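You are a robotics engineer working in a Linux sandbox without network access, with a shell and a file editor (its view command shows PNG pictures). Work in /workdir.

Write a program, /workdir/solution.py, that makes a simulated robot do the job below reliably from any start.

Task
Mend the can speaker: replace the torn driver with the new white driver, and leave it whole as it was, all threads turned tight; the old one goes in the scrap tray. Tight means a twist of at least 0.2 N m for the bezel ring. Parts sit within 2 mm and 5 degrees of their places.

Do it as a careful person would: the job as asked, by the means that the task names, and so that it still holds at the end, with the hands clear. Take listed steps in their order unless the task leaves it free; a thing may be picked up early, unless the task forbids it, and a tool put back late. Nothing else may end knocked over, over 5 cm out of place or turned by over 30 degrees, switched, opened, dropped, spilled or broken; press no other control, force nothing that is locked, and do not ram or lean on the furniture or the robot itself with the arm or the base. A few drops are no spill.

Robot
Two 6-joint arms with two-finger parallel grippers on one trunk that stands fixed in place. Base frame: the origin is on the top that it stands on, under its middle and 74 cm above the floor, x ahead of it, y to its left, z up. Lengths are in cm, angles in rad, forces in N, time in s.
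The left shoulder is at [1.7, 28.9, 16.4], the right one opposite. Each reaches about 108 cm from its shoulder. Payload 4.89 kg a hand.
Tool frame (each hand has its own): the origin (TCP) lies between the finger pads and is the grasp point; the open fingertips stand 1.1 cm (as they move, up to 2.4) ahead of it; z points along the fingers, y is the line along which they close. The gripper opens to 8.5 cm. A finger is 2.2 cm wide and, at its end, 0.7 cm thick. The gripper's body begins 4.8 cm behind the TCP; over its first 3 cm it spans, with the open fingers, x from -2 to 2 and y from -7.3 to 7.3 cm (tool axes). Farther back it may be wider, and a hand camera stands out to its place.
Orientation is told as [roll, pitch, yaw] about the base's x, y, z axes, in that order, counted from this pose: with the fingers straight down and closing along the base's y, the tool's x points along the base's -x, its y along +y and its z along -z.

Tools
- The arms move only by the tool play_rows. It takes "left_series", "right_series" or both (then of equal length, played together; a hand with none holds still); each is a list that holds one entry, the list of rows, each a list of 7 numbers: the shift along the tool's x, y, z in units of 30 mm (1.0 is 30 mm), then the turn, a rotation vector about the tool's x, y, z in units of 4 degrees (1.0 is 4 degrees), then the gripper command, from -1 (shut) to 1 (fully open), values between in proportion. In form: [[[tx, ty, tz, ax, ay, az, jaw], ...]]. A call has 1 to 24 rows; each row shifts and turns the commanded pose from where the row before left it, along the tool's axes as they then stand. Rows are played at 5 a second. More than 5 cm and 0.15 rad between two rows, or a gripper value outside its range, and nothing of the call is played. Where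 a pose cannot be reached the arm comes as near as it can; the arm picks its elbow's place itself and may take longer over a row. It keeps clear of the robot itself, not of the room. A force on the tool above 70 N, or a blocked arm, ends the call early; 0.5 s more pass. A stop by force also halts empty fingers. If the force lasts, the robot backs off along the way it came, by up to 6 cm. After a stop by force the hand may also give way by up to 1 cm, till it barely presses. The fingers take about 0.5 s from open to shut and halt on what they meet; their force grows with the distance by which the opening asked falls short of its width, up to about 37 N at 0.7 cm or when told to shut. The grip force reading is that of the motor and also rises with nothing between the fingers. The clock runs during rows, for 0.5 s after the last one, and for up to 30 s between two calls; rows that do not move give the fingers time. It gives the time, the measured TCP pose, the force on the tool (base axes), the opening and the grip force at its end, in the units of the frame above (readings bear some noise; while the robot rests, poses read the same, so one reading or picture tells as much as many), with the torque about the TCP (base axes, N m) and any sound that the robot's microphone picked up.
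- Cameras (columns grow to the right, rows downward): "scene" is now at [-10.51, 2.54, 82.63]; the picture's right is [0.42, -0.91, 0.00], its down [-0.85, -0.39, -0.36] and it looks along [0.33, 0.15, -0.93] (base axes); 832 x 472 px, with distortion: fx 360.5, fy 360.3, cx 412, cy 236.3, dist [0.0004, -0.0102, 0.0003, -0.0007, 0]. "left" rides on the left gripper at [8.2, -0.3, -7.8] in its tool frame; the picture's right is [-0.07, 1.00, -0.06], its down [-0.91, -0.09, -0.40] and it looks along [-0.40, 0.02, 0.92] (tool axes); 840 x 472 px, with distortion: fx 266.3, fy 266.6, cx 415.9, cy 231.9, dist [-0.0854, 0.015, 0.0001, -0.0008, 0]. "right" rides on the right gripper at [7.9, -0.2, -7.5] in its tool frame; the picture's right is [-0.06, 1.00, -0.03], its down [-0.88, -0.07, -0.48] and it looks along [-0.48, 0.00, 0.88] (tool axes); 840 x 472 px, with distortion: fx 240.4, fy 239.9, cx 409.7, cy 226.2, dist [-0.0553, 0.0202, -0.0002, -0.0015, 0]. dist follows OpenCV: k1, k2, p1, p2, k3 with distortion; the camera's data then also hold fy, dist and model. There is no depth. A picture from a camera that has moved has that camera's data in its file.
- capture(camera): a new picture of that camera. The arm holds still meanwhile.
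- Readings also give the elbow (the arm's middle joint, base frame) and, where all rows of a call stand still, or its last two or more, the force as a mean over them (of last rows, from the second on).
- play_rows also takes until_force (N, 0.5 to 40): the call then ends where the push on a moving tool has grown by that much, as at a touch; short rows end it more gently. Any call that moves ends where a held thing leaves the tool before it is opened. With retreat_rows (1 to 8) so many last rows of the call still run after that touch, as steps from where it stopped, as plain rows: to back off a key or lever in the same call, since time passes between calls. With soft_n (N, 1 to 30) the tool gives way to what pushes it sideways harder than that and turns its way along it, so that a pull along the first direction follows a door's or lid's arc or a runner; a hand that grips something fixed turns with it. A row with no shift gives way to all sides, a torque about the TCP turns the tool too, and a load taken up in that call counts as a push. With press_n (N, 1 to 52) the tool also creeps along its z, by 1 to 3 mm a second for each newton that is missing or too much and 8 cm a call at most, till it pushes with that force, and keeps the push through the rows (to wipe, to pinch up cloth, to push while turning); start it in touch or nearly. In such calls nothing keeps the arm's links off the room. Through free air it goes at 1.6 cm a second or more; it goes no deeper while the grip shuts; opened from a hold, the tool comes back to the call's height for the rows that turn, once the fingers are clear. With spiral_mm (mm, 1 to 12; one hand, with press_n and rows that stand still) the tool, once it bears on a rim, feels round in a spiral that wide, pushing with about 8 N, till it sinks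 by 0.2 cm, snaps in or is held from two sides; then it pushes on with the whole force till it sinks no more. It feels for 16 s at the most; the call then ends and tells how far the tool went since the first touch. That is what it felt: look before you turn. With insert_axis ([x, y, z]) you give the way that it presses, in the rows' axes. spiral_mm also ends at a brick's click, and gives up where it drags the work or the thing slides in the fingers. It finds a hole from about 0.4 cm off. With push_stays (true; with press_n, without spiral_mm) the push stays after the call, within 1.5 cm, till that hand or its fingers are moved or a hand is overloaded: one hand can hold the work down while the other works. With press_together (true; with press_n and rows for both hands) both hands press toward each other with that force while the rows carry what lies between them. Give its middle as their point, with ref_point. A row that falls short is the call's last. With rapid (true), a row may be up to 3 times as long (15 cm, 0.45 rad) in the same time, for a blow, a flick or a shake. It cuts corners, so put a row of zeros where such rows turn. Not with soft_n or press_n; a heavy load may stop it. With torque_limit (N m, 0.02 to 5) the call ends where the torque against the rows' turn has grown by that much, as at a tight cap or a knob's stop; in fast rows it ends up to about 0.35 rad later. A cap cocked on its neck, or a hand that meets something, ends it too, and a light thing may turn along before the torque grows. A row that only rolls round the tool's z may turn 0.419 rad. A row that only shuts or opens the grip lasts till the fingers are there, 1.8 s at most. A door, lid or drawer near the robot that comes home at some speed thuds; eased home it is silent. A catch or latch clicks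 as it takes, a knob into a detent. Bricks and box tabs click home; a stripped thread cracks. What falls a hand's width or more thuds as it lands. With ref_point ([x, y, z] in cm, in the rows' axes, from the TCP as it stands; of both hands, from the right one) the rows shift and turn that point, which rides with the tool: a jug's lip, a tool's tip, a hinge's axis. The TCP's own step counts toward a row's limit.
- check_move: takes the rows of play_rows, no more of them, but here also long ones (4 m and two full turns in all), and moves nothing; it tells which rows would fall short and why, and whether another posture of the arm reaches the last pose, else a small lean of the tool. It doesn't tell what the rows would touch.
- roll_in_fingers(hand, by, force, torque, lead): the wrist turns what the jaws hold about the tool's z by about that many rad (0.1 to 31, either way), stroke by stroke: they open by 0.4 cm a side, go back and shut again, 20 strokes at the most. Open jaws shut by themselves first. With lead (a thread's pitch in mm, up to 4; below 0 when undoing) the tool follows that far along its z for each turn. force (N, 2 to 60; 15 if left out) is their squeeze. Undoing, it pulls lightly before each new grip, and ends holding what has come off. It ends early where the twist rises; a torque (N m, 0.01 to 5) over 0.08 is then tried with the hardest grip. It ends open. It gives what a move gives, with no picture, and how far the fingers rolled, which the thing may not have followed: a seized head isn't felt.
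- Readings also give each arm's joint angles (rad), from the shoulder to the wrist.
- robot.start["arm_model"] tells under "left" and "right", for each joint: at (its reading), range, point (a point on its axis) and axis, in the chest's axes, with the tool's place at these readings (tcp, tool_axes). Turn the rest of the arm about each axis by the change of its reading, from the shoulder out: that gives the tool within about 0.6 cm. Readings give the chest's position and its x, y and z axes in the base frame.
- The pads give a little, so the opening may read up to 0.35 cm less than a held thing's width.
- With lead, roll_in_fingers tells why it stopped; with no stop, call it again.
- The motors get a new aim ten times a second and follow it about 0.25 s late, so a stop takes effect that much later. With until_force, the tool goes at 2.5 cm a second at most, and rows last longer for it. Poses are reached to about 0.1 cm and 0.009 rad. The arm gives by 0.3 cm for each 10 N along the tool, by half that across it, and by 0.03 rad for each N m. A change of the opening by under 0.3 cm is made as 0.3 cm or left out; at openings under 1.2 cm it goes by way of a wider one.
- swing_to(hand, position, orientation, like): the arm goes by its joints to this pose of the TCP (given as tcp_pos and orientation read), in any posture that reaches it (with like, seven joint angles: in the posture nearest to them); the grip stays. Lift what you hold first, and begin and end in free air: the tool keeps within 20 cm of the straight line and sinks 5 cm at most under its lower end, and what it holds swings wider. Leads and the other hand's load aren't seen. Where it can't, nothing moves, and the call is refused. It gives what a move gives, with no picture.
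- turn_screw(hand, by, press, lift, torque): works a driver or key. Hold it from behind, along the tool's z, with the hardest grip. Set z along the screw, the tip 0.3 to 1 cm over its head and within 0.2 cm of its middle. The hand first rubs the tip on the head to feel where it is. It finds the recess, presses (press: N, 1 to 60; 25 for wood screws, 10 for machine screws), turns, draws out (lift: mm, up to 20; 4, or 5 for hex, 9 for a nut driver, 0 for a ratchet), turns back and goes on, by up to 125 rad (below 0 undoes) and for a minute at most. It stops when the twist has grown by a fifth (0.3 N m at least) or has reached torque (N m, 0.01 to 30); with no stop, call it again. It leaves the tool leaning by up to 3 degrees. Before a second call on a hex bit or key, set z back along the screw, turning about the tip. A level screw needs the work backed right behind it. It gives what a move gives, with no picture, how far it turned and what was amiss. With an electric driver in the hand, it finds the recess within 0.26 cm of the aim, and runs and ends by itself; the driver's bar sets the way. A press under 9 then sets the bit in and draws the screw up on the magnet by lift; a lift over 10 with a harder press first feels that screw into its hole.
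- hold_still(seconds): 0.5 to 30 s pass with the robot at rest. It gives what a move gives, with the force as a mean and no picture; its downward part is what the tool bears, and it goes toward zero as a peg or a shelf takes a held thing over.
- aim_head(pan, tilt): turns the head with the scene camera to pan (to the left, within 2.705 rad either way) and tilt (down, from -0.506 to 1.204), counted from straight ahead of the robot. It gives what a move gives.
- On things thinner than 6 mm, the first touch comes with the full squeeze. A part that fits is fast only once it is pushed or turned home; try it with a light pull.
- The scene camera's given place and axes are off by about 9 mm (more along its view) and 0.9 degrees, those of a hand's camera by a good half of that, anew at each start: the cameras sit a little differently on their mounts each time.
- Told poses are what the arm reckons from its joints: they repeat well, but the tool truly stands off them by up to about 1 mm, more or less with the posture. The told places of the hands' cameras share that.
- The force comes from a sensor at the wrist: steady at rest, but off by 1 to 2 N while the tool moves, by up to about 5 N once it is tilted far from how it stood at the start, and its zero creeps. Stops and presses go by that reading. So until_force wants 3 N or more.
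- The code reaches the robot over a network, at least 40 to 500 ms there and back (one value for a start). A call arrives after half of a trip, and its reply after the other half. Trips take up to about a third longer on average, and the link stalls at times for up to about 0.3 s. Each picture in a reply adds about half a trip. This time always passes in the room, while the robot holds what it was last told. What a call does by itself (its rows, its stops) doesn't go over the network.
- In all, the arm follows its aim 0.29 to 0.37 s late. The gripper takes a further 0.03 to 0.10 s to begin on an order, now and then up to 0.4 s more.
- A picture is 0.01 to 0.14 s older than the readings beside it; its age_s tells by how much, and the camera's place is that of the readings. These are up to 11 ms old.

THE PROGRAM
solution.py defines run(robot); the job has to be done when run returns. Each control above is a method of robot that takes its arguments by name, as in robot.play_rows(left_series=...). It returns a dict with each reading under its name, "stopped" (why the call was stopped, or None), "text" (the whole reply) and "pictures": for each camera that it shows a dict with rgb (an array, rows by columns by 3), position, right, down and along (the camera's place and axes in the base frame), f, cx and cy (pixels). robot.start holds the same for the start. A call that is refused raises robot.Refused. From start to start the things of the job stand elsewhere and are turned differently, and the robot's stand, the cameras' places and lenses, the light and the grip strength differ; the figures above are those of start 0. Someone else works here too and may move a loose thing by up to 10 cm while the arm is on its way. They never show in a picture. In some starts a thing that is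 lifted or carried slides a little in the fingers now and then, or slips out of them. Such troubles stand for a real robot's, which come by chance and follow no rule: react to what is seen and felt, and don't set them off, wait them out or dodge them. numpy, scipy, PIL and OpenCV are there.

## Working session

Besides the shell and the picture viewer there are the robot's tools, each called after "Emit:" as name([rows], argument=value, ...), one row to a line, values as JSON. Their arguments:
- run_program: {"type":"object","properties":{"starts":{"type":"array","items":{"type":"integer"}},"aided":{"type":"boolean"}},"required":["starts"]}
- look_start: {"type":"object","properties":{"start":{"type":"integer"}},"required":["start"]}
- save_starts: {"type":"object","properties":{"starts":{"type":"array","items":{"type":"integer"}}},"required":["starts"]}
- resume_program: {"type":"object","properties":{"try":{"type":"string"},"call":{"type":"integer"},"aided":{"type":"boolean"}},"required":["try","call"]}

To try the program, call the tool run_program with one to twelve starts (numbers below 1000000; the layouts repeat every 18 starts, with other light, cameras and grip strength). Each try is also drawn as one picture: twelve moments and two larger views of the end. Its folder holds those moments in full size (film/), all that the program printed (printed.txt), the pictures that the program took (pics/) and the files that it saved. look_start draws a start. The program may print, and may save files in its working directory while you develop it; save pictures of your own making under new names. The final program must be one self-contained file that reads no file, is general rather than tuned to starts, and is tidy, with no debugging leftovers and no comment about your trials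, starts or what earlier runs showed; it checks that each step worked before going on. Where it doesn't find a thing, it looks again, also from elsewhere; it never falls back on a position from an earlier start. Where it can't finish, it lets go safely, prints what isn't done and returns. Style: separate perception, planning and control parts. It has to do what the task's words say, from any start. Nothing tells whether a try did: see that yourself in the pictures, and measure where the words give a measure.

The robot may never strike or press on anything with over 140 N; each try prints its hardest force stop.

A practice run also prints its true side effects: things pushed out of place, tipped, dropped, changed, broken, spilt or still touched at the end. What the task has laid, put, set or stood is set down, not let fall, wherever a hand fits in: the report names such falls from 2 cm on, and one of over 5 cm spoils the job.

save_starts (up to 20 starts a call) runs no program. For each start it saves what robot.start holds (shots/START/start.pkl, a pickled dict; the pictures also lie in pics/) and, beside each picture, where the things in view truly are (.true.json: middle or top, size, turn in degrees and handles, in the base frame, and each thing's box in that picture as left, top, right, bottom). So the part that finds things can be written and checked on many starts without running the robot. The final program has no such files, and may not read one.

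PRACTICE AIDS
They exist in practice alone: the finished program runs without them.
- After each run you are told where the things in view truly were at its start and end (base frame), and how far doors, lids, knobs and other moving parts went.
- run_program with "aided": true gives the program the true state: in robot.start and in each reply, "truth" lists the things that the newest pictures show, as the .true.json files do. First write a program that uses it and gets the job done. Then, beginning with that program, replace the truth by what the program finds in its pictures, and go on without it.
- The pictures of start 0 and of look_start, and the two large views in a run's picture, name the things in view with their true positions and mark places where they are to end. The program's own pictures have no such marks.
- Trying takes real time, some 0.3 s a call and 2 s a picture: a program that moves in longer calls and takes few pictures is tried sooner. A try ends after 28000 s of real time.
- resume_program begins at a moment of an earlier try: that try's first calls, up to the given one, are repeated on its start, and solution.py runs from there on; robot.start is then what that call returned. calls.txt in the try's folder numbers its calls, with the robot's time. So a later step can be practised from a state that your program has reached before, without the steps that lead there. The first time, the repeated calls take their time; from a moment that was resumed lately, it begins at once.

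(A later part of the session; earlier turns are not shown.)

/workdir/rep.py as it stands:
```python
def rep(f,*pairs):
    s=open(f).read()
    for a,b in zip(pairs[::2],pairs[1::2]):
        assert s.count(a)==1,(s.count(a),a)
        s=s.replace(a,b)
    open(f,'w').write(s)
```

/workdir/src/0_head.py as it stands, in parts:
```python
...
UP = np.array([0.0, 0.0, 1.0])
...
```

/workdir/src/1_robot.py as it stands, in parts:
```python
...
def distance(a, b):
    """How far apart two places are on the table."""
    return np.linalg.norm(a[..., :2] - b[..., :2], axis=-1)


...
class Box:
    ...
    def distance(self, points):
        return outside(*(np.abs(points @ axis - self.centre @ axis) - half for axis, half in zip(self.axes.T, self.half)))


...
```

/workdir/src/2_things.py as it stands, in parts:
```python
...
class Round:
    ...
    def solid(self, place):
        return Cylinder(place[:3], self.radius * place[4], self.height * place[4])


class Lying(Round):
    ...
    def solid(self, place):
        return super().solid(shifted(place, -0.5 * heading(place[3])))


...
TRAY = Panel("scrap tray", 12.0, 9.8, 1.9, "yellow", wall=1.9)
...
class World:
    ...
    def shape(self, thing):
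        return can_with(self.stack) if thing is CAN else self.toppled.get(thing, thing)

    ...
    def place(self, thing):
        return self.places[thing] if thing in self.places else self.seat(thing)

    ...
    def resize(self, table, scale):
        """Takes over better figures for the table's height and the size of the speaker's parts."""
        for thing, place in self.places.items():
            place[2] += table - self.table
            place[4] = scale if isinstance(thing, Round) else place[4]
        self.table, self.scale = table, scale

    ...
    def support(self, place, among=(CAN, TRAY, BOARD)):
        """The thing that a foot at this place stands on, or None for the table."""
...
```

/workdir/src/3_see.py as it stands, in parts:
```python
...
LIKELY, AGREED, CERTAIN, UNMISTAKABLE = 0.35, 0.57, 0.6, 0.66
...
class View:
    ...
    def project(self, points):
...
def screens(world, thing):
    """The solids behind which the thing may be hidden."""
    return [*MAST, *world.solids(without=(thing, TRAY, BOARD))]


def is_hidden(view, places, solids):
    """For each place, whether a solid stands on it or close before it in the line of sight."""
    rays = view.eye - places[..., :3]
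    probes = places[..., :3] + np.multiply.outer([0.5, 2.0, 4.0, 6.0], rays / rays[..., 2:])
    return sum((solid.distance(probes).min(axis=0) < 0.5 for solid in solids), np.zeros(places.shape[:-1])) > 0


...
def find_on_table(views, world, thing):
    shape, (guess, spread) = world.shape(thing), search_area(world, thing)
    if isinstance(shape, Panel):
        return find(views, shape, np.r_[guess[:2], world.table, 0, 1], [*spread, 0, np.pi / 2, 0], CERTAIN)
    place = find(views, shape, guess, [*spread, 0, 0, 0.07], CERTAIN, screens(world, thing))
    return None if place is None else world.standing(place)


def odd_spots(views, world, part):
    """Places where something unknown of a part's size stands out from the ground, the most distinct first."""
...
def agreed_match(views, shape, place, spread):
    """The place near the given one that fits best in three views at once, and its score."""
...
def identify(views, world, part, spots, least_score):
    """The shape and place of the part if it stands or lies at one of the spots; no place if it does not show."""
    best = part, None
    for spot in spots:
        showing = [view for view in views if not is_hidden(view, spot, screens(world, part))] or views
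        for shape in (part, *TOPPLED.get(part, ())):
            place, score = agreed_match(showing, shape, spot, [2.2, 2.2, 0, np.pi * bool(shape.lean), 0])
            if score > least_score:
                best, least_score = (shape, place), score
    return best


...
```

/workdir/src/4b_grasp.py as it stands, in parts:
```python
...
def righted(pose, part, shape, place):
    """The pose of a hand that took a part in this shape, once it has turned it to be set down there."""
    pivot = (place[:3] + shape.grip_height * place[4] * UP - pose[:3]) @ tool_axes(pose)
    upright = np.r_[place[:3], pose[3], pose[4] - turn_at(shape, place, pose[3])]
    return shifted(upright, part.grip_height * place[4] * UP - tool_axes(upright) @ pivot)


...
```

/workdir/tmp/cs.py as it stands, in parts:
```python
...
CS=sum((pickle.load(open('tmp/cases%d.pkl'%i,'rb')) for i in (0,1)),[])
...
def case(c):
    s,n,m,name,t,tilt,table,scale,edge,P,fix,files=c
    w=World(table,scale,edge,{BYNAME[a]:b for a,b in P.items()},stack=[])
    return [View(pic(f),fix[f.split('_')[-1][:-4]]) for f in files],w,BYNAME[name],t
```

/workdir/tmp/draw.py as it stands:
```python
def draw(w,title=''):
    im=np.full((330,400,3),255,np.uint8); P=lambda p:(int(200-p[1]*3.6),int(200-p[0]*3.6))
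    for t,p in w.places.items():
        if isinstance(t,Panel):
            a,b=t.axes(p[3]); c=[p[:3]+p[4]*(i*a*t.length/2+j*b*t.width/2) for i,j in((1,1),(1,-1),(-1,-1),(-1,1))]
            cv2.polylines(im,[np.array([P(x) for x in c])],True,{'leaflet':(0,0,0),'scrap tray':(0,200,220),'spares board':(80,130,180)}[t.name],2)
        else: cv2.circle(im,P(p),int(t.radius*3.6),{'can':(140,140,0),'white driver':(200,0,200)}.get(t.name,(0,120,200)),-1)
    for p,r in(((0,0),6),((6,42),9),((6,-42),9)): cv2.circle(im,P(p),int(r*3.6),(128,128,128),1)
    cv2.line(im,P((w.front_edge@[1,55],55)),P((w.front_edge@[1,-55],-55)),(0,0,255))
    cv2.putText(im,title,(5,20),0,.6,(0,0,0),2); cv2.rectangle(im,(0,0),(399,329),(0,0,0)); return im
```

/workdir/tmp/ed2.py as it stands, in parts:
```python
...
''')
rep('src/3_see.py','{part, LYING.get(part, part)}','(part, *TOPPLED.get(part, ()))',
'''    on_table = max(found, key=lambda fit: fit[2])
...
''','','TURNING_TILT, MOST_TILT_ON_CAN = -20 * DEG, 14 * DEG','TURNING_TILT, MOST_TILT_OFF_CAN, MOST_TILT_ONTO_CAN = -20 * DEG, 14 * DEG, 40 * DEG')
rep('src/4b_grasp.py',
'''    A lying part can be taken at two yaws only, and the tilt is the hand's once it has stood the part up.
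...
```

```bash
cd /workdir && cat src/7_job.py; cat build.sh lg.sh; cat src/dev_log.py src/dev_drop.py src/dev_len.py
```

```text
# ======================================================================================
# The job
# ======================================================================================

MOST_STEPS = 32


class Repair:
    """Picks each step from how the things stand, so that it can go on after any mishap."""

    def __init__(self, robot):
        self.worker = Worker(robot)
        self.world = self.worker.world
        self.ready = False
        self.work_spot = None      # where the can was found fit to be worked on
        self.home = None           # where the can has to be put back
        self.feeling = None        # how a hand comes down on the can to feel its top
        self.felt_whole = None     # what it felt before the speaker was opened
        self.tight = False

    def is_seated(self, part):
        return part in self.world.stack and part not in self.world.places

    def is_scrapped(self):
        return TORN_DRIVER in self.world.places and self.world.support(self.world.places[TORN_DRIVER]) is TRAY

    def next_step(self):
        stack = self.world.stack
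        if not self.ready:
            return self.get_ready
        if not self.tight and (self.work_spot is None or distance(self.work_spot, self.world.place(CAN)) > 1.5):
            return self.make_room
        if stack != MENDED[:len(stack)] or not all(map(self.is_seated, stack)):
            return self.take_off_ring if self.is_seated(RING) else partial(self.put_aside, stack[-1])
        if not self.is_scrapped():
            return partial(self.pick_up if TORN_DRIVER in self.world.toppled else self.put_aside, TORN_DRIVER)
        for part in MENDED:
            if not self.is_seated(part):
                return partial(self.pick_up if part in self.world.toppled else self.fit, part)
        if not self.tight:
            return self.tighten_ring
        return None if self.home is None else self.put_can_back

    def undone(self):
        goals = {"the torn driver is not in the tray": self.is_scrapped(),
                 "the white driver is not in the can": self.is_seated(WHITE_DRIVER),
                 "the speaker is not closed tight": self.tight,
                 "the speaker is not back at its place": self.home is None}
        return [complaint for complaint, reached in goals.items() if not reached]

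    def planned(self, part, *choices):
        """The carry to the first choice of targets that has one within reach."""
        for targets in choices:
            carry = plan_carry(self.world, part, targets, self.worker.held)
            if carry:
                return carry
        raise Failure(f"there is no room to move the {part.name}")

    def parking_spots(self, part, shunned=()):
        near = self.world.place(CAN) if CAN in self.world.places else self.worker.held.place
        spots = [spot for spot in free_spots(self.world, part, near, 2.5)
                 if all(distance(spot, place) > 11 for place in shunned)]
        return sorted(spots, key=lambda spot: distance(spot, near) + abs(spot[0] - ROOMIEST_X))[:25]

    def move(self, part, carry):
        was_toppled = part in self.world.toppled
        if part is CAN and self.home is None:
            self.home = self.world.place(CAN)
        if not self.worker.held:
            self.worker.take(carry, part)
        self.worker.set_down(carry)
        self.worker.rest(carry.side)
        if was_toppled:
            self.world.lose_track_of(part)

    def stands_right(self, part, proud=0.0):
        return -2 * FLUSH < self.worker.feel_top(part, self.feeling) - self.felt_whole < proud + FLUSH

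    def turner(self):
        vise = plan_vise(self.world)
        if vise is None:
            self.work_spot = None
            raise Failure("there is no room for both hands at the can")
        turner = RingTurner(self.worker, vise)
        turner.close_in()
        return turner

    # ----- steps -----

    def get_ready(self):
        self.worker.leave_start()
        self.worker.survey_room()
        self.worker.calibrate()
        self.world.places = {CAN: self.world.places[CAN]}
        self.worker.survey_room()
        self.worker.sought = [thing for thing in LOOSE_THINGS if thing in (*self.world.places, *PARTS)]
        self.ready = True

    def make_room(self):
        carry = plan_work_spot(self.world)
        if carry:
            self.move(CAN, carry)
        self.feeling = plan_feeling(self.world)
        if self.feeling is None:
            raise Failure("there is no room to work on the can")
        self.work_spot = self.world.place(CAN).copy()

    def take_off_ring(self):
        if self.felt_whole is None:
            self.felt_whole = self.worker.feel_top(GRILLE, self.feeling)
        self.turner().unscrew()
        self.worker.glance(OTHER[self.worker.held.side])
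        self.put_aside(RING)

    def put_aside(self, part):
        """Brings the part to the tray or to a free spot; a thing that keeps the hands from it goes first."""
        neighbour = None if self.worker.held else hindrance(self.world, part)
        if neighbour:
            self.move(neighbour, self.planned(neighbour, self.parking_spots(neighbour, [self.world.place(part)])))
        in_tray = tray_spots(self.world) if part is TORN_DRIVER else []
        self.move(part, self.planned(part, in_tray, self.parking_spots(part)))

    def pick_up(self, part):
        """Puts a toppled part aside in the best way that there is room for."""
        world = self.world
        ways = ways_to_take(world.toppled[part], world.places[part])
        for shape, place in (*ways, ways[1]):
            world.note(part, shape, place)
            if plan_carry(world, part, self.parking_spots(part)):
                break
        self.put_aside(part)

    def fit(self, part):
        carry = plan_carry(self.world, part, [self.world.seat(part)], most_tilt=MOST_TILT_ONTO_CAN)
        if carry is None:
            self.put_aside(part)
            return
        self.worker.take(carry, part)
        self.worker.seat(carry)
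        self.worker.rest(carry.side)
        if not self.stands_right(part, 1.4 * part.proud):
            self.world.places[part] = self.world.seat(part)
            raise Failure(f"the {part.name} does not stand at its height")

    def tighten_ring(self):
        tight = self.turner().tighten()
        self.worker.withdraw()
        if not (tight and self.stands_right(RING)):
            self.world.places[GRILLE] = self.world.seat(GRILLE)
            raise Failure("the bezel ring did not screw down on the grille")
        self.tight = True

    def put_can_back(self):
        nearby = [np.r_[spot[:3], self.home[3:]] for spot in free_spots(self.world, CAN, self.home, 1.0)[:8]]
        self.move(CAN, self.planned(CAN, [self.home], nearby))
        self.home = None

    # ----- mishaps -----

    def recover(self, failure):
        """Frees both hands and brings them to rest."""
        worker = self.worker
        if isinstance(failure, Missed) and failure.thing in PARTS:
            self.world.lose_track_of(failure.thing)
        if not worker.note_loss():
            self.world.snags = [*self.world.snags, failure] if isinstance(failure, Blocked) else []
        if worker.held:
            self.put_aside(worker.held.part)
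        worker.withdraw()

    def give_up(self):
        worker = self.worker
        with suppress(Failure):
            worker.note_loss()
            if worker.held:
                worker.rig.touch(worker.held.side, worker.rig.pose(worker.held.side)[2] - self.world.table)
                worker.let_go()
        with suppress(Failure):
            worker.withdraw()
        print("Not done:", "; ".join(self.undone()) or "the last look at the work")

    def carry_out(self):
        step = self.get_ready
        for _ in range(MOST_STEPS):
            try:
                step()
                if self.ready:
                    self.worker.survey()
                step = self.next_step()
            except Failure as failure:
                print("Trouble:", failure)
                step = partial(self.recover, failure)
            if step is None:
                print("The speaker is mended.")
                return
        self.give_up()


def run(robot):
    Repair(robot).carry_out()
#!/bin/bash
cd /workdir; cat $(ls src/[0-9]*.py | LC_ALL=C sort) > solution.py
for f in "$@"; do cat src/dev_$f.py >> solution.py; done
python3 -m pyflakes solution.py 2>/dev/null | head; python3 -c "compile(open('solution.py').read(),'s','exec')"; wc -l solution.py
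#!/bin/bash
# lg.sh run pattern before after
grep -v "STOP stopped\| rest(\|survey()" runs/$1/log.txt | grep -m${5:-1} -B$3 -A$4 "$2" | sed 's/  */ /g; s/-> None//' | cut -c1-170

# ---------------- development logging ----------------
import pickle, traceback, time
np.set_printoptions(precision=2, suppress=True, linewidth=200)
_L = dict(n=0, depth=0, t=0, truth={}, looks=[], caps=[], calls=0, states={})
_f = open('log.txt', 'w')
def log(*a):
    print('%6.1f #%d' % (_L['t'], _L['calls']), ' ' * _L['depth'], *a, file=_f, flush=True)
def _s(x):
    if isinstance(x, (Round, Panel)): return x.name
    if isinstance(x, Carry): return 'Carry(%s%s t%d %d>%d %s)' % (x.side, '*' if x.idle[2] > 50 else '', round(x.tilt / DEG), round(x.yaw_from / DEG), round(x.yaw_to / DEG), x.target[:3])
    if isinstance(x, Vise): return 'Vise(%s t%d y%d %d..%d)' % (x.holder, round(x.tilt / DEG), round(x.yaw / DEG), round(x.low / DEG), round(x.high / DEG))
    if isinstance(x, float): return '%.2f' % x
    if isinstance(x, (list, tuple)): return '[' + ' '.join(map(_s, x[:3])) + ']'
    if isinstance(x, (str, int, np.ndarray, np.bool_)) or x is None: return str(x)
    return '.'
_TN = {'can': 'can speaker', 'grille': 'domed grille', 'brass driver': 'full-range driver'}
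def _foot(t): return np.r_[t['centre'][:2], t['foot_top_z'][0]]
class _Spy:
    def __init__(s, r): s._r = r; s.start = r.start; s.Refused = r.Refused
    def __getattr__(s, name):
        def call(**k):
            gap = time.process_time() - _L.get('pt', 0)
            if gap > 8: log('CPU %.0f' % gap)
            r = getattr(s._r, name)(**k); _L['pt'] = time.process_time()
            _L['calls'] += 1
            if 't' in r: _L['t'] = r['t']; _L['last'] = {a: b for a, b in r.items() if a not in ('pictures', 'truth', 'text')}
            if _L['calls'] > _L.get('most', 900): raise RuntimeError('too many calls')
            for a in r:
                if 'out of reach' in a: log('SHORT', a[:5], r[a])
            if r.get('stopped'): log('STOP', r['stopped'][:110])
            for line in r['text'].split('\n'):
                if 'ound' in line and 'round' not in line: log('SOUND', line)
            if name == 'capture':
                _L['n'] += 1; r['pictures'][k['camera']]['n'] = _L['n']
                T = {t['name']: t for t in r.get('truth') or []}
                for n, t in T.items():
                    o = _L['truth'].get(n)
                    if o and 'centre' in t and (np.linalg.norm(np.subtract(t['centre'], o['centre'])) > 0.15 or abs(t['tilt'] - o['tilt']) > 2):
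                        log('   truth', n, t['centre'], 'yaw', t['yaw'], 'tilt', t['tilt'])
                _L['truth'].update(T); _L['caps'].append((k['camera'], dict(_L['truth']), list(T), _L.get('last')))
            return r
        return call
def _wrap(owner, name, extra=None, quiet=False):
    f = owner[name] if isinstance(owner, dict) else getattr(owner, name)
    def g(*a, **k):
        head = name + '(' + ' '.join(x for x in map(_s, a) if x != '.') + ')'
        if not quiet: log(head)
        _L['depth'] += 1
        try: r = f(*a, **k)
        except Failure as e:
            if not getattr(e, 'told', 0): log('FAIL', head, e); e.told = 1
            raise
        finally: _L['depth'] -= 1
        if r is not None or extra or quiet: log(head if quiet else '', '->', _s(r), extra(*a) if extra else '')
        return r
    if isinstance(owner, dict): owner[name] = g
    else: setattr(owner, name, g)
_look = look
def look(view, shape, place, *a, **k):
    r = _look(view, shape, place, *a, **k)
    t = _L['truth'].get(_TN.get(shape.name, shape.name))
    log('look', shape.name, 'pic', view.lens['n'], 'moved', None if r is None else (r - place)[:3], 'err', (r[:3] - _foot(t)) if t and r is not None else '', 'score %.2f' % view.likeness(shape, (place if r is None else r)[None], .16)[0])
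    _L['looks'].append(dict(n=view.lens['n'], name=shape.name, stack=[p.name for p in _L['world'].stack], guess=place.copy(), result=r, eye=view.eye, axes=view.axes))
    return r
def _ft(rig, side): return 'F%s M%s' % (rig.force(side), np.array(rig.readings[side + '_moment']))
for _c in (Worker, RingTurner, Repair):
    for _n, _v in list(vars(_c).items()):
        if callable(_v) and _n[0] != '_' and _n not in 'hand space view poses arc yaw steps parking_spots stroke shut_on turner pull twist views_from_elsewhere views_round searches find_anywhere next_step is_seated is_scrapped planned_aside regrip swing_open carry_out hover_over note_taken'.split():
            _wrap(_c, _n, quiet=_n in 'go note_places planned lower comes_off'.split())
_wrap(RingTurner, 'stroke', lambda s, *a: _ft(s.rig, s.side) + ' u%s %.2f' % (s.idle_force, s.idle_twist) + ' | ' + _ft(s.rig, s.vise.holder), True)
_wrap(RingTurner, 'pull', None, True)
_wrap(RingTurner, 'twist', lambda s: 'yaw %.1f ' % (s.yaw() / DEG) + _ft(s.rig, s.side) + ' | ' + _ft(s.rig, s.vise.holder), True)
_wrap(Worker, 'shut_on', lambda s, side, p: 'w %.2f %s %s' % (s.rig.opening(side), s.rig.pose(side), s.rig.force(side)), True)
_wrap(Rig, 'touch', lambda s, side, *a: _ft(s, side), True)
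_fot0 = find_on_table
def find_on_table(views, world, thing):
    r = _fot0(views, world, thing); t = _L['truth'].get(_TN.get(thing.name, thing.name))
    if r is not None or thing is not BRASS_DRIVER: log('found', thing.name, 'pic', views[0].lens['n'], r, 'err', (r[:3] - _foot(t)) if t and r is not None else '')
    return r
_fa0 = Worker.find_anywhere
def find_anywhere(s, views, thing):
    t0 = time.time(); r = _fa0(s, views, thing); t = _L['truth'].get(_TN.get(thing.name, thing.name))
    log('anywhere', thing.name, 'pic', views[0].lens['n'], len(views), type(r[0]).__name__, r[1], 'err', (r[1][:3] - _foot(t)) if t else '', '%.0fs' % (time.time() - t0))
    return r
Worker.find_anywhere = find_anywhere
_sm = solve_mounts
def solve_mounts(*a):
    r = _sm(*a); log('mount', *[(m[:3] / DEG, m[3:]) for m in r[0].values()], r[1], '%.3f' % r[2], _L['truth'].get('bezel ring')); return r
_ri = RingTurner.__init__
def _ri2(s, w, v): log(_s(v)); _ri(s, w, v)
RingTurner.__init__ = _ri2
_wi = Worker.__init__
def _wi2(s, r): _wi(s, r); _L['world'] = s.world
Worker.__init__ = _wi2
MOST_STEPS = 24
_run = run
def run(robot):
    try: _run(_Spy(robot))
    except Exception: log(traceback.format_exc()); print(traceback.format_exc()[-600:])
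    finally:
        log('END', [(n, t.get('centre'), t.get('yaw'), t.get('tilt')) for n, t in _L['truth'].items()])
        pickle.dump((_L['looks'], _L['caps']), open('looks.pkl', 'wb'))
# ---------------- development: let carried parts fall to practise the recovery ----------------
_D = dict(armed=None, left={TORN_DRIVER: 1, WHITE_DRIVER: 2, GRILLE: 1, RING: 1}, R=None)
_take0 = Worker.take
def _take1(s, carry, part):
    toppled = part in s.world.toppled or (part is GRILLE and WHITE_DRIVER not in s.world.stack)
    _take0(s, carry, part)
    _D['R'] = _D['R'] or np.random.default_rng(int(abs(s.world.table) * 1e6))
    if _D['left'].get(part) and not toppled: _D['left'][part] -= 1; _D['armed'] = (carry.side, part)
Worker.take = _take1
_play0 = Rig.play
def _play1(s, side, rows, **k):
    if not _D['armed'] or _D['armed'][0] != side or len(rows) < 3: return _play0(s, side, rows, **k)
    R, part = _D['R'], _D['armed'][1]; _D['armed'] = None
    n = R.integers(1, min(len(rows), 21)); rows = np.array(rows)[:n + 3]
    rows[:n, 3:5] += np.clip(R.normal(0, 1.5, 2) / n, -.4, .4); rows[:, 3:6] *= 0.9
    rows[n:, 6] = 2 * (s.opening(side) + 0.5) / FULL_OPENING - 1
    _play0(s, side, rows); log('DROP', part.name, s.pose(side)); s.rise(side, 1.0); s.rise(side, 0.1)
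    return 'practice drop'
Rig.play = _play1
MOST_STEPS = 44; _L['most'] = 1500
_rec = Repair.recover; _seen = []
def _rec1(s, f):
    _seen.append(str(f))
    if len(_seen) > 2 and len(set(_seen[-3:])) == 1 and 'practice' not in str(f): raise RuntimeError('stuck')
    if 'no room' in str(f): pickle.dump(dict(table=s.world.table, scale=s.world.scale, edge=s.world.front_edge, places={a.name: b for a, b in s.world.places.items()}, stack=[p.name for p in s.world.stack], toppled={a.name: (b.lean, b.turn) for a, b in s.world.toppled.items()}), open('stuck.pkl', 'wb'))
    _rec(s, f)
Repair.recover = _rec1

# ---------------- development: topple a driver to practise the recovery ----------------
_take0 = Worker.take
_done = set()
def _take1(s, carry, part):
    _take0(s, carry, part)
    R = np.random.default_rng(int(abs(s.world.table) * 1e6) + len(_done))
    if part in FAULTY(s) and part not in _done:
        _done.add(part)
        spots = free_spots(s.world, part, (s.world.place(CAN) + s.held.place + carry.target) / 3, 3.0)[:12]
        for _ in range(200):
            spot = spots[R.integers(len(spots))]
            pose = np.r_[spot[:3] + 2.9 * UP, R.uniform(-2, 2), carry.tilt + R.choice([-1, 1]) * 58 * DEG]
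            pose = shifted(pose, -1.9 * tool_axes(pose)[:, 2])
            if s.space(carry.side).gap([pose, shifted(pose, 4 * UP)], Hand(pose, 6.0)).min() > 0.8: break
        s.go(carry.side, shifted(pose, 3 * UP)); s.rig.move(carry.side, [pose], 1.0)
        s.rig.grip(carry.side, 6.2); s.rig.rise(carry.side, 4.0)
        raise Failure('practice topple of the ' + part.name)
Worker.take = _take1
FAULTY = lambda s: (TORN_DRIVER, WHITE_DRIVER)
_w0 = ways_to_take; _n = [3]
def ways_to_take(shape, place):
    w = _w0(shape, place); _n[0] -= 1
    return [w[2], w[1], w[0]] if len(w) == 3 and _n[0] >= 0 else w
```

```bash
cd /workdir && python3 - <<'E'
from rep import rep
rep('src/4b_grasp.py', '''once it has turned it to be set down there."""
''', '''once it has turned it to be set down there."""
    if not shape.turn:
        return pose
''')
rep('src/3_see.py', '''    best = part, None
    for spot in spots:
        showing = [view for view in views if not is_hidden(view, spot, screens(world, part))] or views
''', '''    best, solids = (part, None), screens(world, part)
    for spot in spots:
        showing = [view for view in views if not is_hidden(view, spot, solids)] or views
''', '''            if score > least_score:
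                best, least_score = (shape, place), score''', '''            if score > least_score and all(solid.distance(place[:3] + UP) > 0.8 for solid in solids):
                best, least_score = (shape, place), score''')
E
cat tmp/t11.py; cat tmp/cs.py; cat tmp/dry.py; cat tmp/load.py
```

```text
exec(open('tmp/cs.py').read())
_am=agreed_match; F=[]
def kind(s): return 'side' if s.lean else 'face' if s.grip_radius else 'up'
def agreed_match(*a): x=_am(*a); F.append((x[1],kind(a[1]),x[0])); return x
T=[];X=[]
for c in CS[int(sys.argv[1])::2]:
    V,w,part,t=case(c); F.clear(); t0=time.time(); S=odd_spots(V,w,part); d=distance(np.array(S),t); rank=np.argmax(d<2.5) if (d<2.5).any() else 99
    f=identify(V,w,part,S); T.append(time.time()-t0)
    top=lambda c:max([x[:2] for x in F if c(x)],default=(0,''))
    tr,fa=top(lambda x:distance(x[2],t)<3),top(lambda x:distance(x[2],t)>3); cross=(0,'')
    for o in PARTS:
        if o in w.places:
            F.clear(); identify(V,replace(w,places={a:b for a,b in w.places.items() if a is not o}),part,[w.places[o]]); cross=max(cross,(*top(lambda x:1),o.name[:4]))
    want={0:'up',63:'side',180:'face'}.get(c[5]); X.append((tr[0],fa[0],cross[0]))
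    if rank>1 or not f or kind(f[0])!=want or fa[0]>.52 or cross[0]>.56 or tr[0]<.72:
        print(c[0][:3],c[0][-3:],c[1],part.name[:4],c[5],'tray'*(w.support(t) is TRAY),'rank',rank,'true %.2f %s'%tr,'false %.2f %s'%fa,'cross %.2f %s %s'%cross,flush=True)
print(np.percentile(T,[50,100]),np.percentile(X,[10,50,90],axis=0).T.ravel())
import os; os.environ['OMP_NUM_THREADS']=os.environ['OPENBLAS_NUM_THREADS']='1'
exec(open('tmp/load.py').read()); import re; cv2.setNumThreads(1)
CS=sum((pickle.load(open('tmp/cases%d.pkl'%i,'rb')) for i in (0,1)),[])
def extra(s,t,table,scale,fix,places):
    W=world_of(int(s.split('start')[1])%18); P={a.name:np.r_[b[:2],table,b[3:]] for a,b in W.places.items() if a in (LEAFLET,TRAY,BOARD)}
    P.update({a:np.r_[b,table,0,scale] for a,b in places.items()})
    CS.append((s,0,8,'torn driver',np.array(t),63,table,scale,W.front_edge,P,{k:np.r_[np.array(f[:3])*DEG,f[3:]] for k,f in zip(SIDES,fix)},sorted(glob.glob('runs/%s/pics/*.png'%s))[-8:]))
extra('045_start190',[18.3,22.4,0],-.61,1.01,([.06,.33,.4,-.42,-.43,1.03],[-.12,.15,-.15,.28,.11,.5]),{'can':[19.2,3.5],'white driver':[17.8,-11.3],'grille':[23,-4.1],'bezel ring':[22.5,13.8],'brass driver':[27.4,-45.9]})
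extra('045_start195',[27.5,9.1,0],-.67,.99,([-.73,-.17,.4,.12,.06,.47],[-.41,.37,-.28,.39,.3,.42]),{'can':[20.9,10],'white driver':[14,-.8],'grille':[21,-6],'bezel ring':[22.9,22.1],'brass driver':[-4.6,31.2]})
CS.sort(key=lambda c:c[:2])
def case(c):
    s,n,m,name,t,tilt,table,scale,edge,P,fix,files=c
    w=World(table,scale,edge,{BYNAME[a]:b for a,b in P.items()},stack=[])
    return [View(pic(f),fix[f.split('_')[-1][:-4]]) for f in files],w,BYNAME[name],t
import os; os.environ['OMP_NUM_THREADS']=os.environ['OPENBLAS_NUM_THREADS']='1'
exec(open('/workdir/tmp/load.py').read()); exec(open('/workdir/tmp/draw.py').read())
import io,contextlib,traceback
FAM=((0,1,4,5,6,10,13,14,16),(2,3,7,8,9,11,12,15,17))
def outline(t,p):
    if isinstance(t,Panel):
        a,b=t.axes(p[3]); a=a*[1,1,0]
        return np.array([p[:3]+p[4]*(i*a*t.length/2+j*b*t.width/2) for i in np.linspace(-1,1,7) for j in np.linspace(-1,1,15)])
    return p[:3]+t.radius*p[4]*heading(np.arange(12)*np.pi/6)
def layout(seed):
    if seed<1000: return world_of(seed)
    R=np.random.default_rng(seed); F=[world_of(k) for k in FAM[seed%2]]; base=F[R.integers(9)]
    w=World(0.0,R.uniform(.96,1.14),base.front_edge)
    fixed=[np.r_[c,0]+r*heading(np.arange(24)*np.pi/12) for c,r in(((0,0),6),((6,42),7),((6,-42),7),((0,0),3))]
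    for t in (LEAFLET,TRAY,BOARD,CAN,WHITE_DRIVER):
        while True:
            src=base if t is LEAFLET else F[R.integers(9)]
            p=src.places[t]+R.normal(0,1,5)*[1.5,1.5,0,.08,0]; p[2]=0
            if isinstance(t,Round): p[3:]=0,w.scale
            o=outline(t,p); others=fixed+[outline(a,b) for a,b in w.places.items() if not(t is WHITE_DRIVER and a is BOARD)]
            if min(distance(o[:,None],x[None]).min() for x in others)>(0.3 if t is LEAFLET else 1.5): break
        w.places[t]=w.standing(p) if t is WHITE_DRIVER else p
    return w
class FakeRobot:
    Refused=KeyError
    start={f'{s}_{k}':v for s in SIDES for k,v in dict(tcp_pos=REST[s][:3],orientation=[0,.5,0],gripper_width=8.5,force=[0,0,0],moment=[0,0,0]).items()}
def play(s,side,rows,**k):
    p,A=s.frame(side)
    for r in rows: p=p+A@np.array(r[:3])*3; A=A@Rotation.from_rotvec(np.array(r[3:6])*4*DEG).as_matrix()
    s.readings[side+'_tcp_pos']=p; s.readings[side+'_orientation']=Rotation.from_matrix(A@FINGERS_DOWN).as_euler('xyz')
    if s.asked_opening[side]>0: s.readings[side+'_gripper_width']=s.asked_opening[side]
Rig.play=play; Rig.aim_head=lambda *a:None; Rig.picture=lambda *a:None
def touch(s,side,depth): s.rise(side,-2.5 if depth==3.2 else 1.4-depth); return s.pose(side)[2]
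Rig.touch=touch
def shut_on(s,side,part): s.rig.grip(side,0); s.rig.readings[side+'_gripper_width']=2*part.radius*s.world.scale
Worker.shut_on=shut_on
for n in 'view survey glance sight check_grip'.split(): setattr(Worker,n,lambda *a:None)
RingTurner.comes_off=lambda s:(s.rig.rise(s.side,RING_PULL),True)[1]
RingTurner.tighten=lambda s:True
View=lambda p:None; sighting=lambda *a:1
def solve_mounts(S,top,scale):
    print('views',*map(len,S.values()),end=' ')
    if min(map(len,S.values()))<4: raise Failure('views')
    return {},top,scale
def sc(c): return 'None' if c is None else '%s%s%d'%(c.side[0],'*' if c.idle[2]>50 else '',round(c.tilt/DEG))
_take=Worker.take
def take(s,c,p): print(p.name[0].upper()+sc(c),end=' '); _take(s,c,p)
Worker.take=take
def dry(seed):
    L=layout(seed); job=Repair(FakeRobot()); w=job.world
    def room(s): w.table,w.scale,w.front_edge,w.places=L.table,L.scale,L.front_edge,{a:b.copy() for a,b in L.places.items()}
    Worker.survey_room=room; t=time.time(); print(seed,end=' ')
    try:
        for i in range(20):
            st=job.next_step()
            if st is None: print('OK',end=' '); break
            st()
        else: print('FAIL loop',end=' ')
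    except Failure as e: print('FAIL',e,[f.name for f in traceback.extract_tb(e.__traceback__)][1:5],end=' ')
    print('%.0fs'%(time.time()-t),flush=True); return job
if __name__=='__main__':
    for a in sys.argv[1:]:
        for k in (range(*map(int,a.split(':'))) if ':' in a else [int(a)]): dry(k)
import sys,time,glob; sys.path[:0]=['/workdir/tmp','/workdir']
from data import *
from mos import mos
from vis import overlay
for _f in sorted(glob.glob('/workdir/src/[0-9]*.py')): exec(compile(open(_f).read(),_f,'exec'))
np.set_printoptions(precision=2,suppress=True,linewidth=200)
BYNAME={t.name:t for t in (TRAY,BOARD,CAN,WHITE_DRIVER,BRASS_DRIVER,LEAFLET,RING,GRILLE,TORN_DRIVER)}
def world_of(k):
    a,b,c,d=pickle.load(open('/workdir/tmp/worlds.pkl','rb'))[k]
    return World(a,b,c,{BYNAME[n]:p for n,p in d.items()})
TN={'can':'can speaker','grille':'domed grille','brass driver':'full-range driver'}
class Run:
    def __init__(s,d):
        s.d=d if d.startswith('/') else '/workdir/runs/'+d; s.looks,s.caps=pickle.load(open(s.d+'/looks.pkl','rb'))[:2]
        s.files=[f for f in sorted(glob.glob(s.d+'/pics/*.png')) if not f.split('/')[-1].startswith('000')]
        s.files=s.files[len(s.files)-len(s.caps):]
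        s.fix={}
        for l in s.looks:
            p=json.load(open(s.files[l['n']-1].replace('.png','.json'))); A=np.array([p['right'],p['down'],p['along']]).T
            s.fix[s.caps[l['n']-1][0]]=np.r_[Rotation.from_matrix(A.T@l['axes']).as_rotvec(),A.T@(l['eye']-p['position'])]
    def view(s,n,fix=True): return View(pic(s.files[n-1]),s.fix.get(s.caps[n-1][0],np.zeros(6)) if fix else np.zeros(6))
    def foot(s,n,name):
        t=s.caps[n-1][1][TN.get(name,name)]; return np.r_[t['centre'][:2],t['foot_top_z'][0]]
```

```bash
cd /workdir && (timeout 560 python3 tmp/dry.py 0:9 > tmp/d0.txt 2>&1 & timeout 560 python3 tmp/dry.py 9:18 > tmp/d1.txt 2>&1; wait); cat tmp/d0.txt tmp/d1.txt
```

```text
0 views 6 6 Cl0 Gl0 Tr*0 Wl*-24 Gl0 Br0 Cl0 OK 11s
1 views 6 6 Cl0 Gl0 Tr*0 Wl*24 Gl0 Br0 Cl0 OK 20s
2 views 6 6 Gl0 Tl0 Wr0 Gl0 Br0 OK 3s
3 views 6 6 Cr0 Gr*0 Tr0 Wr0 Gr*0 Br0 Cr0 OK 6s
4 views 6 6 Cr0 Gr0 Tr*0 Wl*0 Gr0 Br0 Cr0 OK 18s
5 views 6 6 Cr0 Gr0 Tr*0 Wr0 Gr0 Br0 Cr0 OK 7s
6 views 6 6 Cl0 Gl0 Tr0 Wl*0 Gl0 Bl0 Cl0 OK 16s
7 views 6 6 Gl0 Tl0 Wr*0 Gl0 Bl0 OK 3s
8 views 6 6 Cr0 Gl0 Tl0 Wl0 Gl0 Bl0 Cr0 OK 11s
9 views 6 6 Cl0 Gl0 Tl*0 Wl0 Gl0 Bl0 Cl0 OK 7s
10 views 6 6 Gl0 Tr*0 Wl0 Gl0 Bl0 OK 4s
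11 views 6 6 Cl0 Gl0 Tl*0 Wl0 Gl0 Br0 Cl0 OK 19s
12 views 6 6 Cl0 Gl0 Tl*0 Wr0 Gl0 Bl*0 Cl0 OK 6s
13 views 6 6 Cr*12 Gr0 Tr*0 Wl*12 Gr0 Br0 Cr*12 OK 17s
14 views 6 6 Cl12 Gl0 Tl0 Tl24 Wl*-12 Gl0 Bl0 Cl12 OK 25s
15 views 6 6 Cl0 Gl0 Tl*0 Wl0 Gl0 Bl0 Cl0 OK 13s
16 views 6 6 Cl0 Gl0 Tr0 Wl*12 Gl0 Bl0 Cl0 OK 8s
17 views 6 6 Gl0 Tl0 Wl0 Gl0 Bl0 OK 3s
```

```bash
cd /workdir && sed -i 's/f=identify(V,w,part,S)/f=identify(V,w,part,S,AGREED)/; s/part,\[w.places\[o\]\])/part,[w.places[o]],AGREED)/; s/if rank>1 or not f or kind(f\[0\])!=want or fa\[0\]>.52 or cross\[0\]>.56 or tr\[0\]<.72:/if f[1] is None or distance(f[1],t)>2 or kind(f[0])!=want or fa[0]>.55 or tr[0]<.68:/; s/%cross,flush/%cross,f[1] is not None,flush/' tmp/t11.py && (timeout 560 python3 tmp/t11.py 0 > tmp/d0.txt 2>&1 & timeout 560 python3 tmp/t11.py 1 > tmp/d1.txt 2>&1; wait); cat tmp/d0.txt tmp/d1.txt
```

```text
038 141 37 torn 63  rank 1 true 0.67 side false 0.77 up cross 0.90 up beze True
038 148 37 torn 63  rank 0 true 0.89 side false 0.66 face cross 0.94 up beze True
041 146 36 torn 63  rank 0 true 0.66 side false 0.76 up cross 0.96 up beze True
044 177 37 torn 63  rank 0 true 0.67 side false 0.61 face cross 0.96 up beze True
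044 181 40 whit 0  rank 0 true 0.93 up false 0.59 side cross 0.59 face gril True
044 182 47 torn 0 tray rank 0 true 0.90 up false 0.81 up cross 0.96 up beze True
045 184 37 torn 180  rank 0 true 0.90 face false 0.74 face cross 0.97 up beze True
045 189 55 whit 63  rank 1 true 0.76 side false 0.58 side cross 0.59 face gril True
045 189 74 whit 0  rank 0 true 0.97 up false 0.57 side cross 0.58 face gril True
045 191 52 torn 180 tray rank 0 true 0.93 face false 0.70 face cross 0.96 up beze True
045 192 37 torn 0  rank 99 true 0.43 side false 0.80 up cross 0.93 up beze False
045 193 37 torn 180  rank 0 true 0.81 face false 0.59 face cross 0.96 up beze True
045 194 53 whit 0  rank 99 true 0.00  false 0.61 face cross 0.66 face gril True
[3.29 4.  ] [0.7  0.86 0.94 0.38 0.49 0.71 0.55 0.64 0.97]
038 147 37 torn 63  rank 0 true 0.74 side false 0.64 up cross 0.91 up beze True
038 148 49 whit 63  rank 0 true 0.84 side false 0.56 face cross 0.53 side beze True
041 146 45 torn 63 tray rank 0 true 0.83 side false 0.76 up cross 0.96 up beze True
044 182 76 torn 0 tray rank 0 true 0.89 up false 0.81 up cross 0.96 up beze True
045 184 46 torn 180 tray rank 0 true 0.89 face false 0.73 face cross 0.97 up beze True
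045 184 64 whit 63  rank 0 true 0.52 side false 0.53 face cross 0.64 side beze False
045 186 97 whit 63  rank 99 true 0.00  false 0.50 side cross 0.55 side beze False
045 188 37 torn 12  rank 3 true 0.90 up false 0.88 up cross 0.98 up beze True
045 188 75 whit 180  rank 1 true 0.67 face false 0.47 side cross 0.55 side beze True
045 189 64 whit 63  rank 1 true 0.88 side false 0.58 side cross 0.58 face gril True
045 190 0 torn 63  rank 0 true 0.46 side false 0.51 side cross 0.97 up beze False
045 192 49 whit 63  rank 0 true 0.70 side false 0.59 side cross 0.77 side beze True
045 193 46 torn 180 tray rank 0 true 0.89 face false 0.57 face cross 0.96 up beze True
045 195 0 torn 63  rank 9 true 0.61 side false 0.52 face cross 0.94 up beze True
[3.31 4.18] [0.68 0.87 0.94 0.42 0.51 0.6  0.55 0.63 0.97]
```

```bash
cd /workdir && sed -i 's/ or fa\[0\]>.55 or tr\[0\]<.68:/:/' tmp/t11.py && (timeout 560 python3 tmp/t11.py 0 > tmp/d0.txt 2>&1 & timeout 560 python3 tmp/t11.py 1 > tmp/d1.txt 2>&1; wait); cat tmp/d0.txt tmp/d1.txt; ./build.sh log
```

```text
045 192 37 torn 0  rank 99 true 0.43 side false 0.80 up cross 0.93 up beze False
045 194 53 whit 0  rank 99 true 0.00  false 0.61 face cross 0.66 face gril True
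[3.24 4.03] [0.7  0.86 0.94 0.38 0.49 0.71 0.55 0.64 0.97]
045 184 64 whit 63  rank 0 true 0.52 side false 0.53 face cross 0.64 side beze False
045 186 97 whit 63  rank 99 true 0.00  false 0.50 side cross 0.55 side beze False
045 188 37 torn 12  rank 3 true 0.90 up false 0.88 up cross 0.98 up beze True
045 190 0 torn 63  rank 0 true 0.46 side false 0.51 side cross 0.97 up beze False
[3.3  4.35] [0.68 0.87 0.94 0.42 0.51 0.6  0.55 0.63 0.97]
2003 solution.py
```

```bash
cd /workdir && cat > tmp/t14.py <<'E'
exec(open('tmp/cs.py').read())
for c in CS:
    if (c[0][-3:],c[1]) in (('188',37),('194',53),('192',37)):
        V,w,part,t=case(c); S=odd_spots(V,w,part); f=identify(V,w,part,S,AGREED)
        print(c[0],t,f[0].lean,f[0].grip_radius,f[1],{a.name:b[:2] for a,b in w.places.items()})
E
python3 tmp/t14.py; ./lg.sh 045_start188 "DROP torn" 1 32
```

```text
045_start188 [20.7 -7.  -0.7] 0.0 0.0 [20.6  -7.1  -0.44  0.    1.  ] {'scrap tray': array([ 12.4 , -16.88]), 'spares board': array([18.4 , 21.38]), 'leaflet': array([38.,  6.]), 'can': array([21. ,  3.9]), 'bezel ring': array([23.6, -3.6]), 'white driver': array([14.4, -2.5]), 'grille': array([21.1, 18. ])}
045_start192 [17.   2.1  3.2] 0.0 0.0 None {'scrap tray': array([  9.55, -17.77]), 'spares board': array([ 5.95, 20.4 ]), 'leaflet': array([31.05, -1.45]), 'can': array([17. ,  2.1]), 'bezel ring': array([19.1, -7.9]), 'white driver': array([13.9, 15.5]), 'grille': array([19., 10.]), 'brass driver': array([-4.7, 49.9])}
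045_start194 [  4.7 -25.7   0.7] 0.0 1.28 [12.12 -2.46 -0.25  0.    1.11] {'scrap tray': array([ 6.62, 15.38]), 'spares board': array([ 11.95, -25.42]), 'leaflet': array([-13.6 ,  -8.65]), 'can': array([17.,  2.]), 'bezel ring': array([27.5, 15.5]), 'torn driver': array([ 5.9, 16.2]), 'grille': array([23.,  8.]), 'brass driver': array([ 30.1, -49.2])}
 351.8 #189 set_down(Carry(left t0 0>0 [ 11.75 -14.89 -0.04]))
 356.4 #190 DROP torn driver [ 12.16 -14.92 6.92 -0. -0.11]
 358.4 #192 FAIL go(left [ 11.73 -14.97 7.48 0. -0.01]) the left hand was held up (practice drop)
 358.4 #192 recover()
 358.4 #192 note_loss()
 358.4 #192 -> True 
 358.4 #192 withdraw()
 358.4 #192 back_off(left)
 362.7 #194 go(left [30. 16. 36. 0. 0.5])  
 364.2 #195 back_off(right)
 364.2 #195 go(right [ 30. -16. 36. -0. 0.5])  
 364.2 #196 truth bezel ring [23.6, -3.6, 0.8] yaw 47.0 tilt 0
 364.2 #196 truth torn driver [20.7, -7.0, 1.1] yaw -28.0 tilt 12
 366.2 #198 go(left [24. 4. 30. -0.6 0.4])  
 368.1 #200 go(left [30. 16. 36. 0. 0.5])  
 369.9 #201 go(right [24. -4. 30. 0.6 0.4])  
 371.8 #203 go(right [ 30. -16. 36. -0. 0.5])  
 373.1 #204 go(left [30. 26. 31. 0.3 0.4])  
 374.6 #206 go(left [30. 16. 36. 0. 0.5])  
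 375.9 #207 go(right [ 30. -26. 31. -0.3 0.4])  
 377.5 #209 go(right [ 30. -16. 36. -0. 0.5])  
 379.0 #210 go(left [36. 12. 34. 0. 0.])  
 380.7 #212 go(left [30. 16. 36. 0. 0.5])  
 382.2 #213 go(right [ 36. -12. 34. -0. 0.])  
 384.0 #215 go(right [ 30. -16. 36. -0. 0.5])  
 384.0 #215 anywhere torn driver pic 37 8 Round [20.6 -7.02 -0.44 0. 1. ] err [-0.1 -0.02 0.26] 69s
 384.0 #215 put_aside(torn driver)
 384.0 #215 planned(torn driver [[ 12.18 -17.25 -0.04 0. 1. ] [ 11.96 -16.07 -0.04 0. 1. ] [ 12.39 -18.43 -0.04 0. 1. ]] [[25. 12. -0.44 0. 1. ] [ 21. -12. -0.44 0. 1. ] 
 384.0 #215 move(torn driver Carry(left* t0 50>50 [ 12.18 -17.25 -0.04]))
 384.0 #215 take(Carry(left* t0 50>50 [ 12.18 -17.25 -0.04]) torn driver)
 407.3 #216 go(right [ 7. -5. 60. 1.2 0. ])  
 407.3 #216 reach_for(left torn driver 0.87 0.00)
 410.9 #218 go(left [22.21 -5.11 9.3 0.87 0. ])  
 410.9 #219 sight(torn driver)
```

```bash
cd /workdir && cat > tmp/t14.py <<'E'
exec(open('tmp/cs.py').read())
for c in CS[int(sys.argv[1])::2]:
    V,w,part,t=case(c)
    if c[5]>15 or w.support(t) is TRAY: continue
    w.last_seen[part]=np.r_[t[:2]+[5,-5],0,0,1]; t0=time.time(); u=find_on_table(V,w,part); t1=time.time()-t0
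    S=odd_spots(V,w,part); d=distance(np.array(S),t)
    sc=None if u is None else agreed_match(V,part,u,[1,1,0,0,0])[1]
    print(c[0],c[1],part.name,t,getattr(w.support(t),'name',''),'rank',np.argmax(d<2.5) if (d<2.5).any() else 99,None if u is None else '%.2f %.2f'%(distance(u,t),sc),'%.0fs'%t1,flush=True)
E
(python3 tmp/t14.py 0 > tmp/d0.txt 2>&1 & python3 tmp/t14.py 1 > tmp/d1.txt 2>&1; wait); cat tmp/d0.txt tmp/d1.txt | awk '{$1=$1};1' | sed 's/_start/ /' | grep -v "rank 0 0.[0-2]. 0.[7-9]"; cat tmp/d0.txt tmp/d1.txt | wc -l
```

```text
039 150 40 white driver [ 11. -16.4 0.2] spares board rank 0 0.32 0.84 3s
039 153 26 white driver [15.8 -9.9 -0.7] rank 0 0.37 0.84 3s
044 181 40 white driver [ -2. -19.3 0.4] spares board rank 0 0.47 0.93 3s
045 192 37 torn driver [17. 2.1 3.2] can rank 99 None 3s
045 194 53 white driver [ 4.7 -25.7 0.7] spares board rank 99 None 2s
044 180 40 white driver [ 9.1 -25.2 0.9] spares board rank 0 0.50 0.94 3s
045 188 37 torn driver [20.7 -7. -0.7] rank 3 0.19 0.90 3s
23
```

```bash
cd /workdir && cat > tmp/t14.py <<'E'
exec(open('tmp/cs.py').read())
for c in CS:
    if (c[0][-3:],c[1]) in (('194',53),):
        V,w,part,t=case(c); ims=[]
        for v in V:
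            x,y=v.project(t+UP)
            if np.isfinite(x):
                im=cv2.getRectSubPix(np.uint8(v.lens['rgb']),(100,100),(float(x),float(y))); ims.append(cv2.resize(im,(200,200)))
        cv2.imwrite('tmp/o.png',np.hstack(ims)[...,::-1])
E
python3 tmp/t14.py; grep -n "truth white\|DROP white" runs/045_start194/log.txt | head; grep -n "anywhere white" runs/045_start194/log.txt | cut -c1-150
```

```text
259: 527.5 #283     DROP white driver [22.83 -4.14 13.79 -0.48  0.06]
336: 693.2 #365      truth white driver [21.3, -5.4, 1.7] yaw -117.0 tilt 63
368: 750.7 #403      truth white driver [23.0, -5.9, 1.3] yaw -20.0 tilt 0
390: 824.5 #429     DROP white driver [17.7   4.38 14.55  1.39  0.04]
401: 834.1 #434      truth white driver [7.5, 12.0, 2.1] yaw -16.0 tilt 63
281: 553.4 #305   anywhere white driver pic 53 7 Round [12.   -2.2  -0.25  0.    1.11] err [ 7.3  23.5  -0.95] 358s
314: 628.4 #341   anywhere white driver pic 61 7 Round [22.87 -3.73 -0.25  0.    1.11] err [18.17 21.97 -0.95] 87s
348: 709.1 #381   anywhere white driver pic 69 7 Lying [20.45 -4.79 -0.25  2.38  1.11] err [-0.85  0.61  1.65] 73s
380: 774.6 #419   anywhere white driver pic 76 7 Round [22.97 -5.86 -0.25  0.    1.11] err [-0.03  0.04 -0.05] 86s
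415: 857.3 #450   anywhere white driver pic 84 7 Lying [ 7.91 12.84  0.15  1.    1.11] err [0.41 0.84 1.65] 68s
```

View /workdir/tmp/o.png

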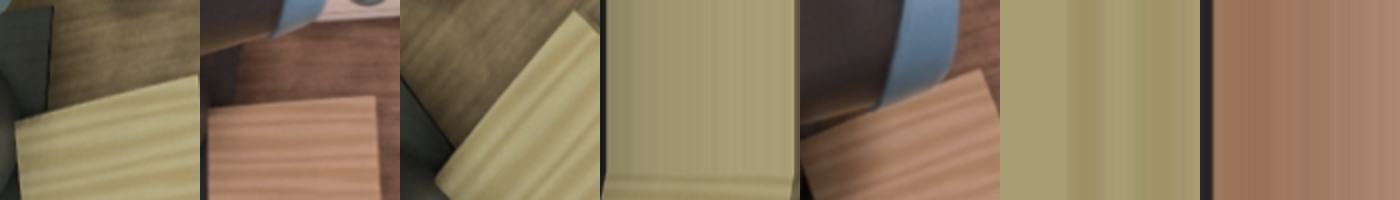

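```bash
cd /workdir && ./build.sh log && grep -c "practice" solution.py; grep -n "if not shape.turn" -A1 src/4b_grasp.py; ls runs | tail -3
```

```text
2003 solution.py
0
32:    if not shape.turn:
33-        return pose
046_start182
046_start187
046_start190
```

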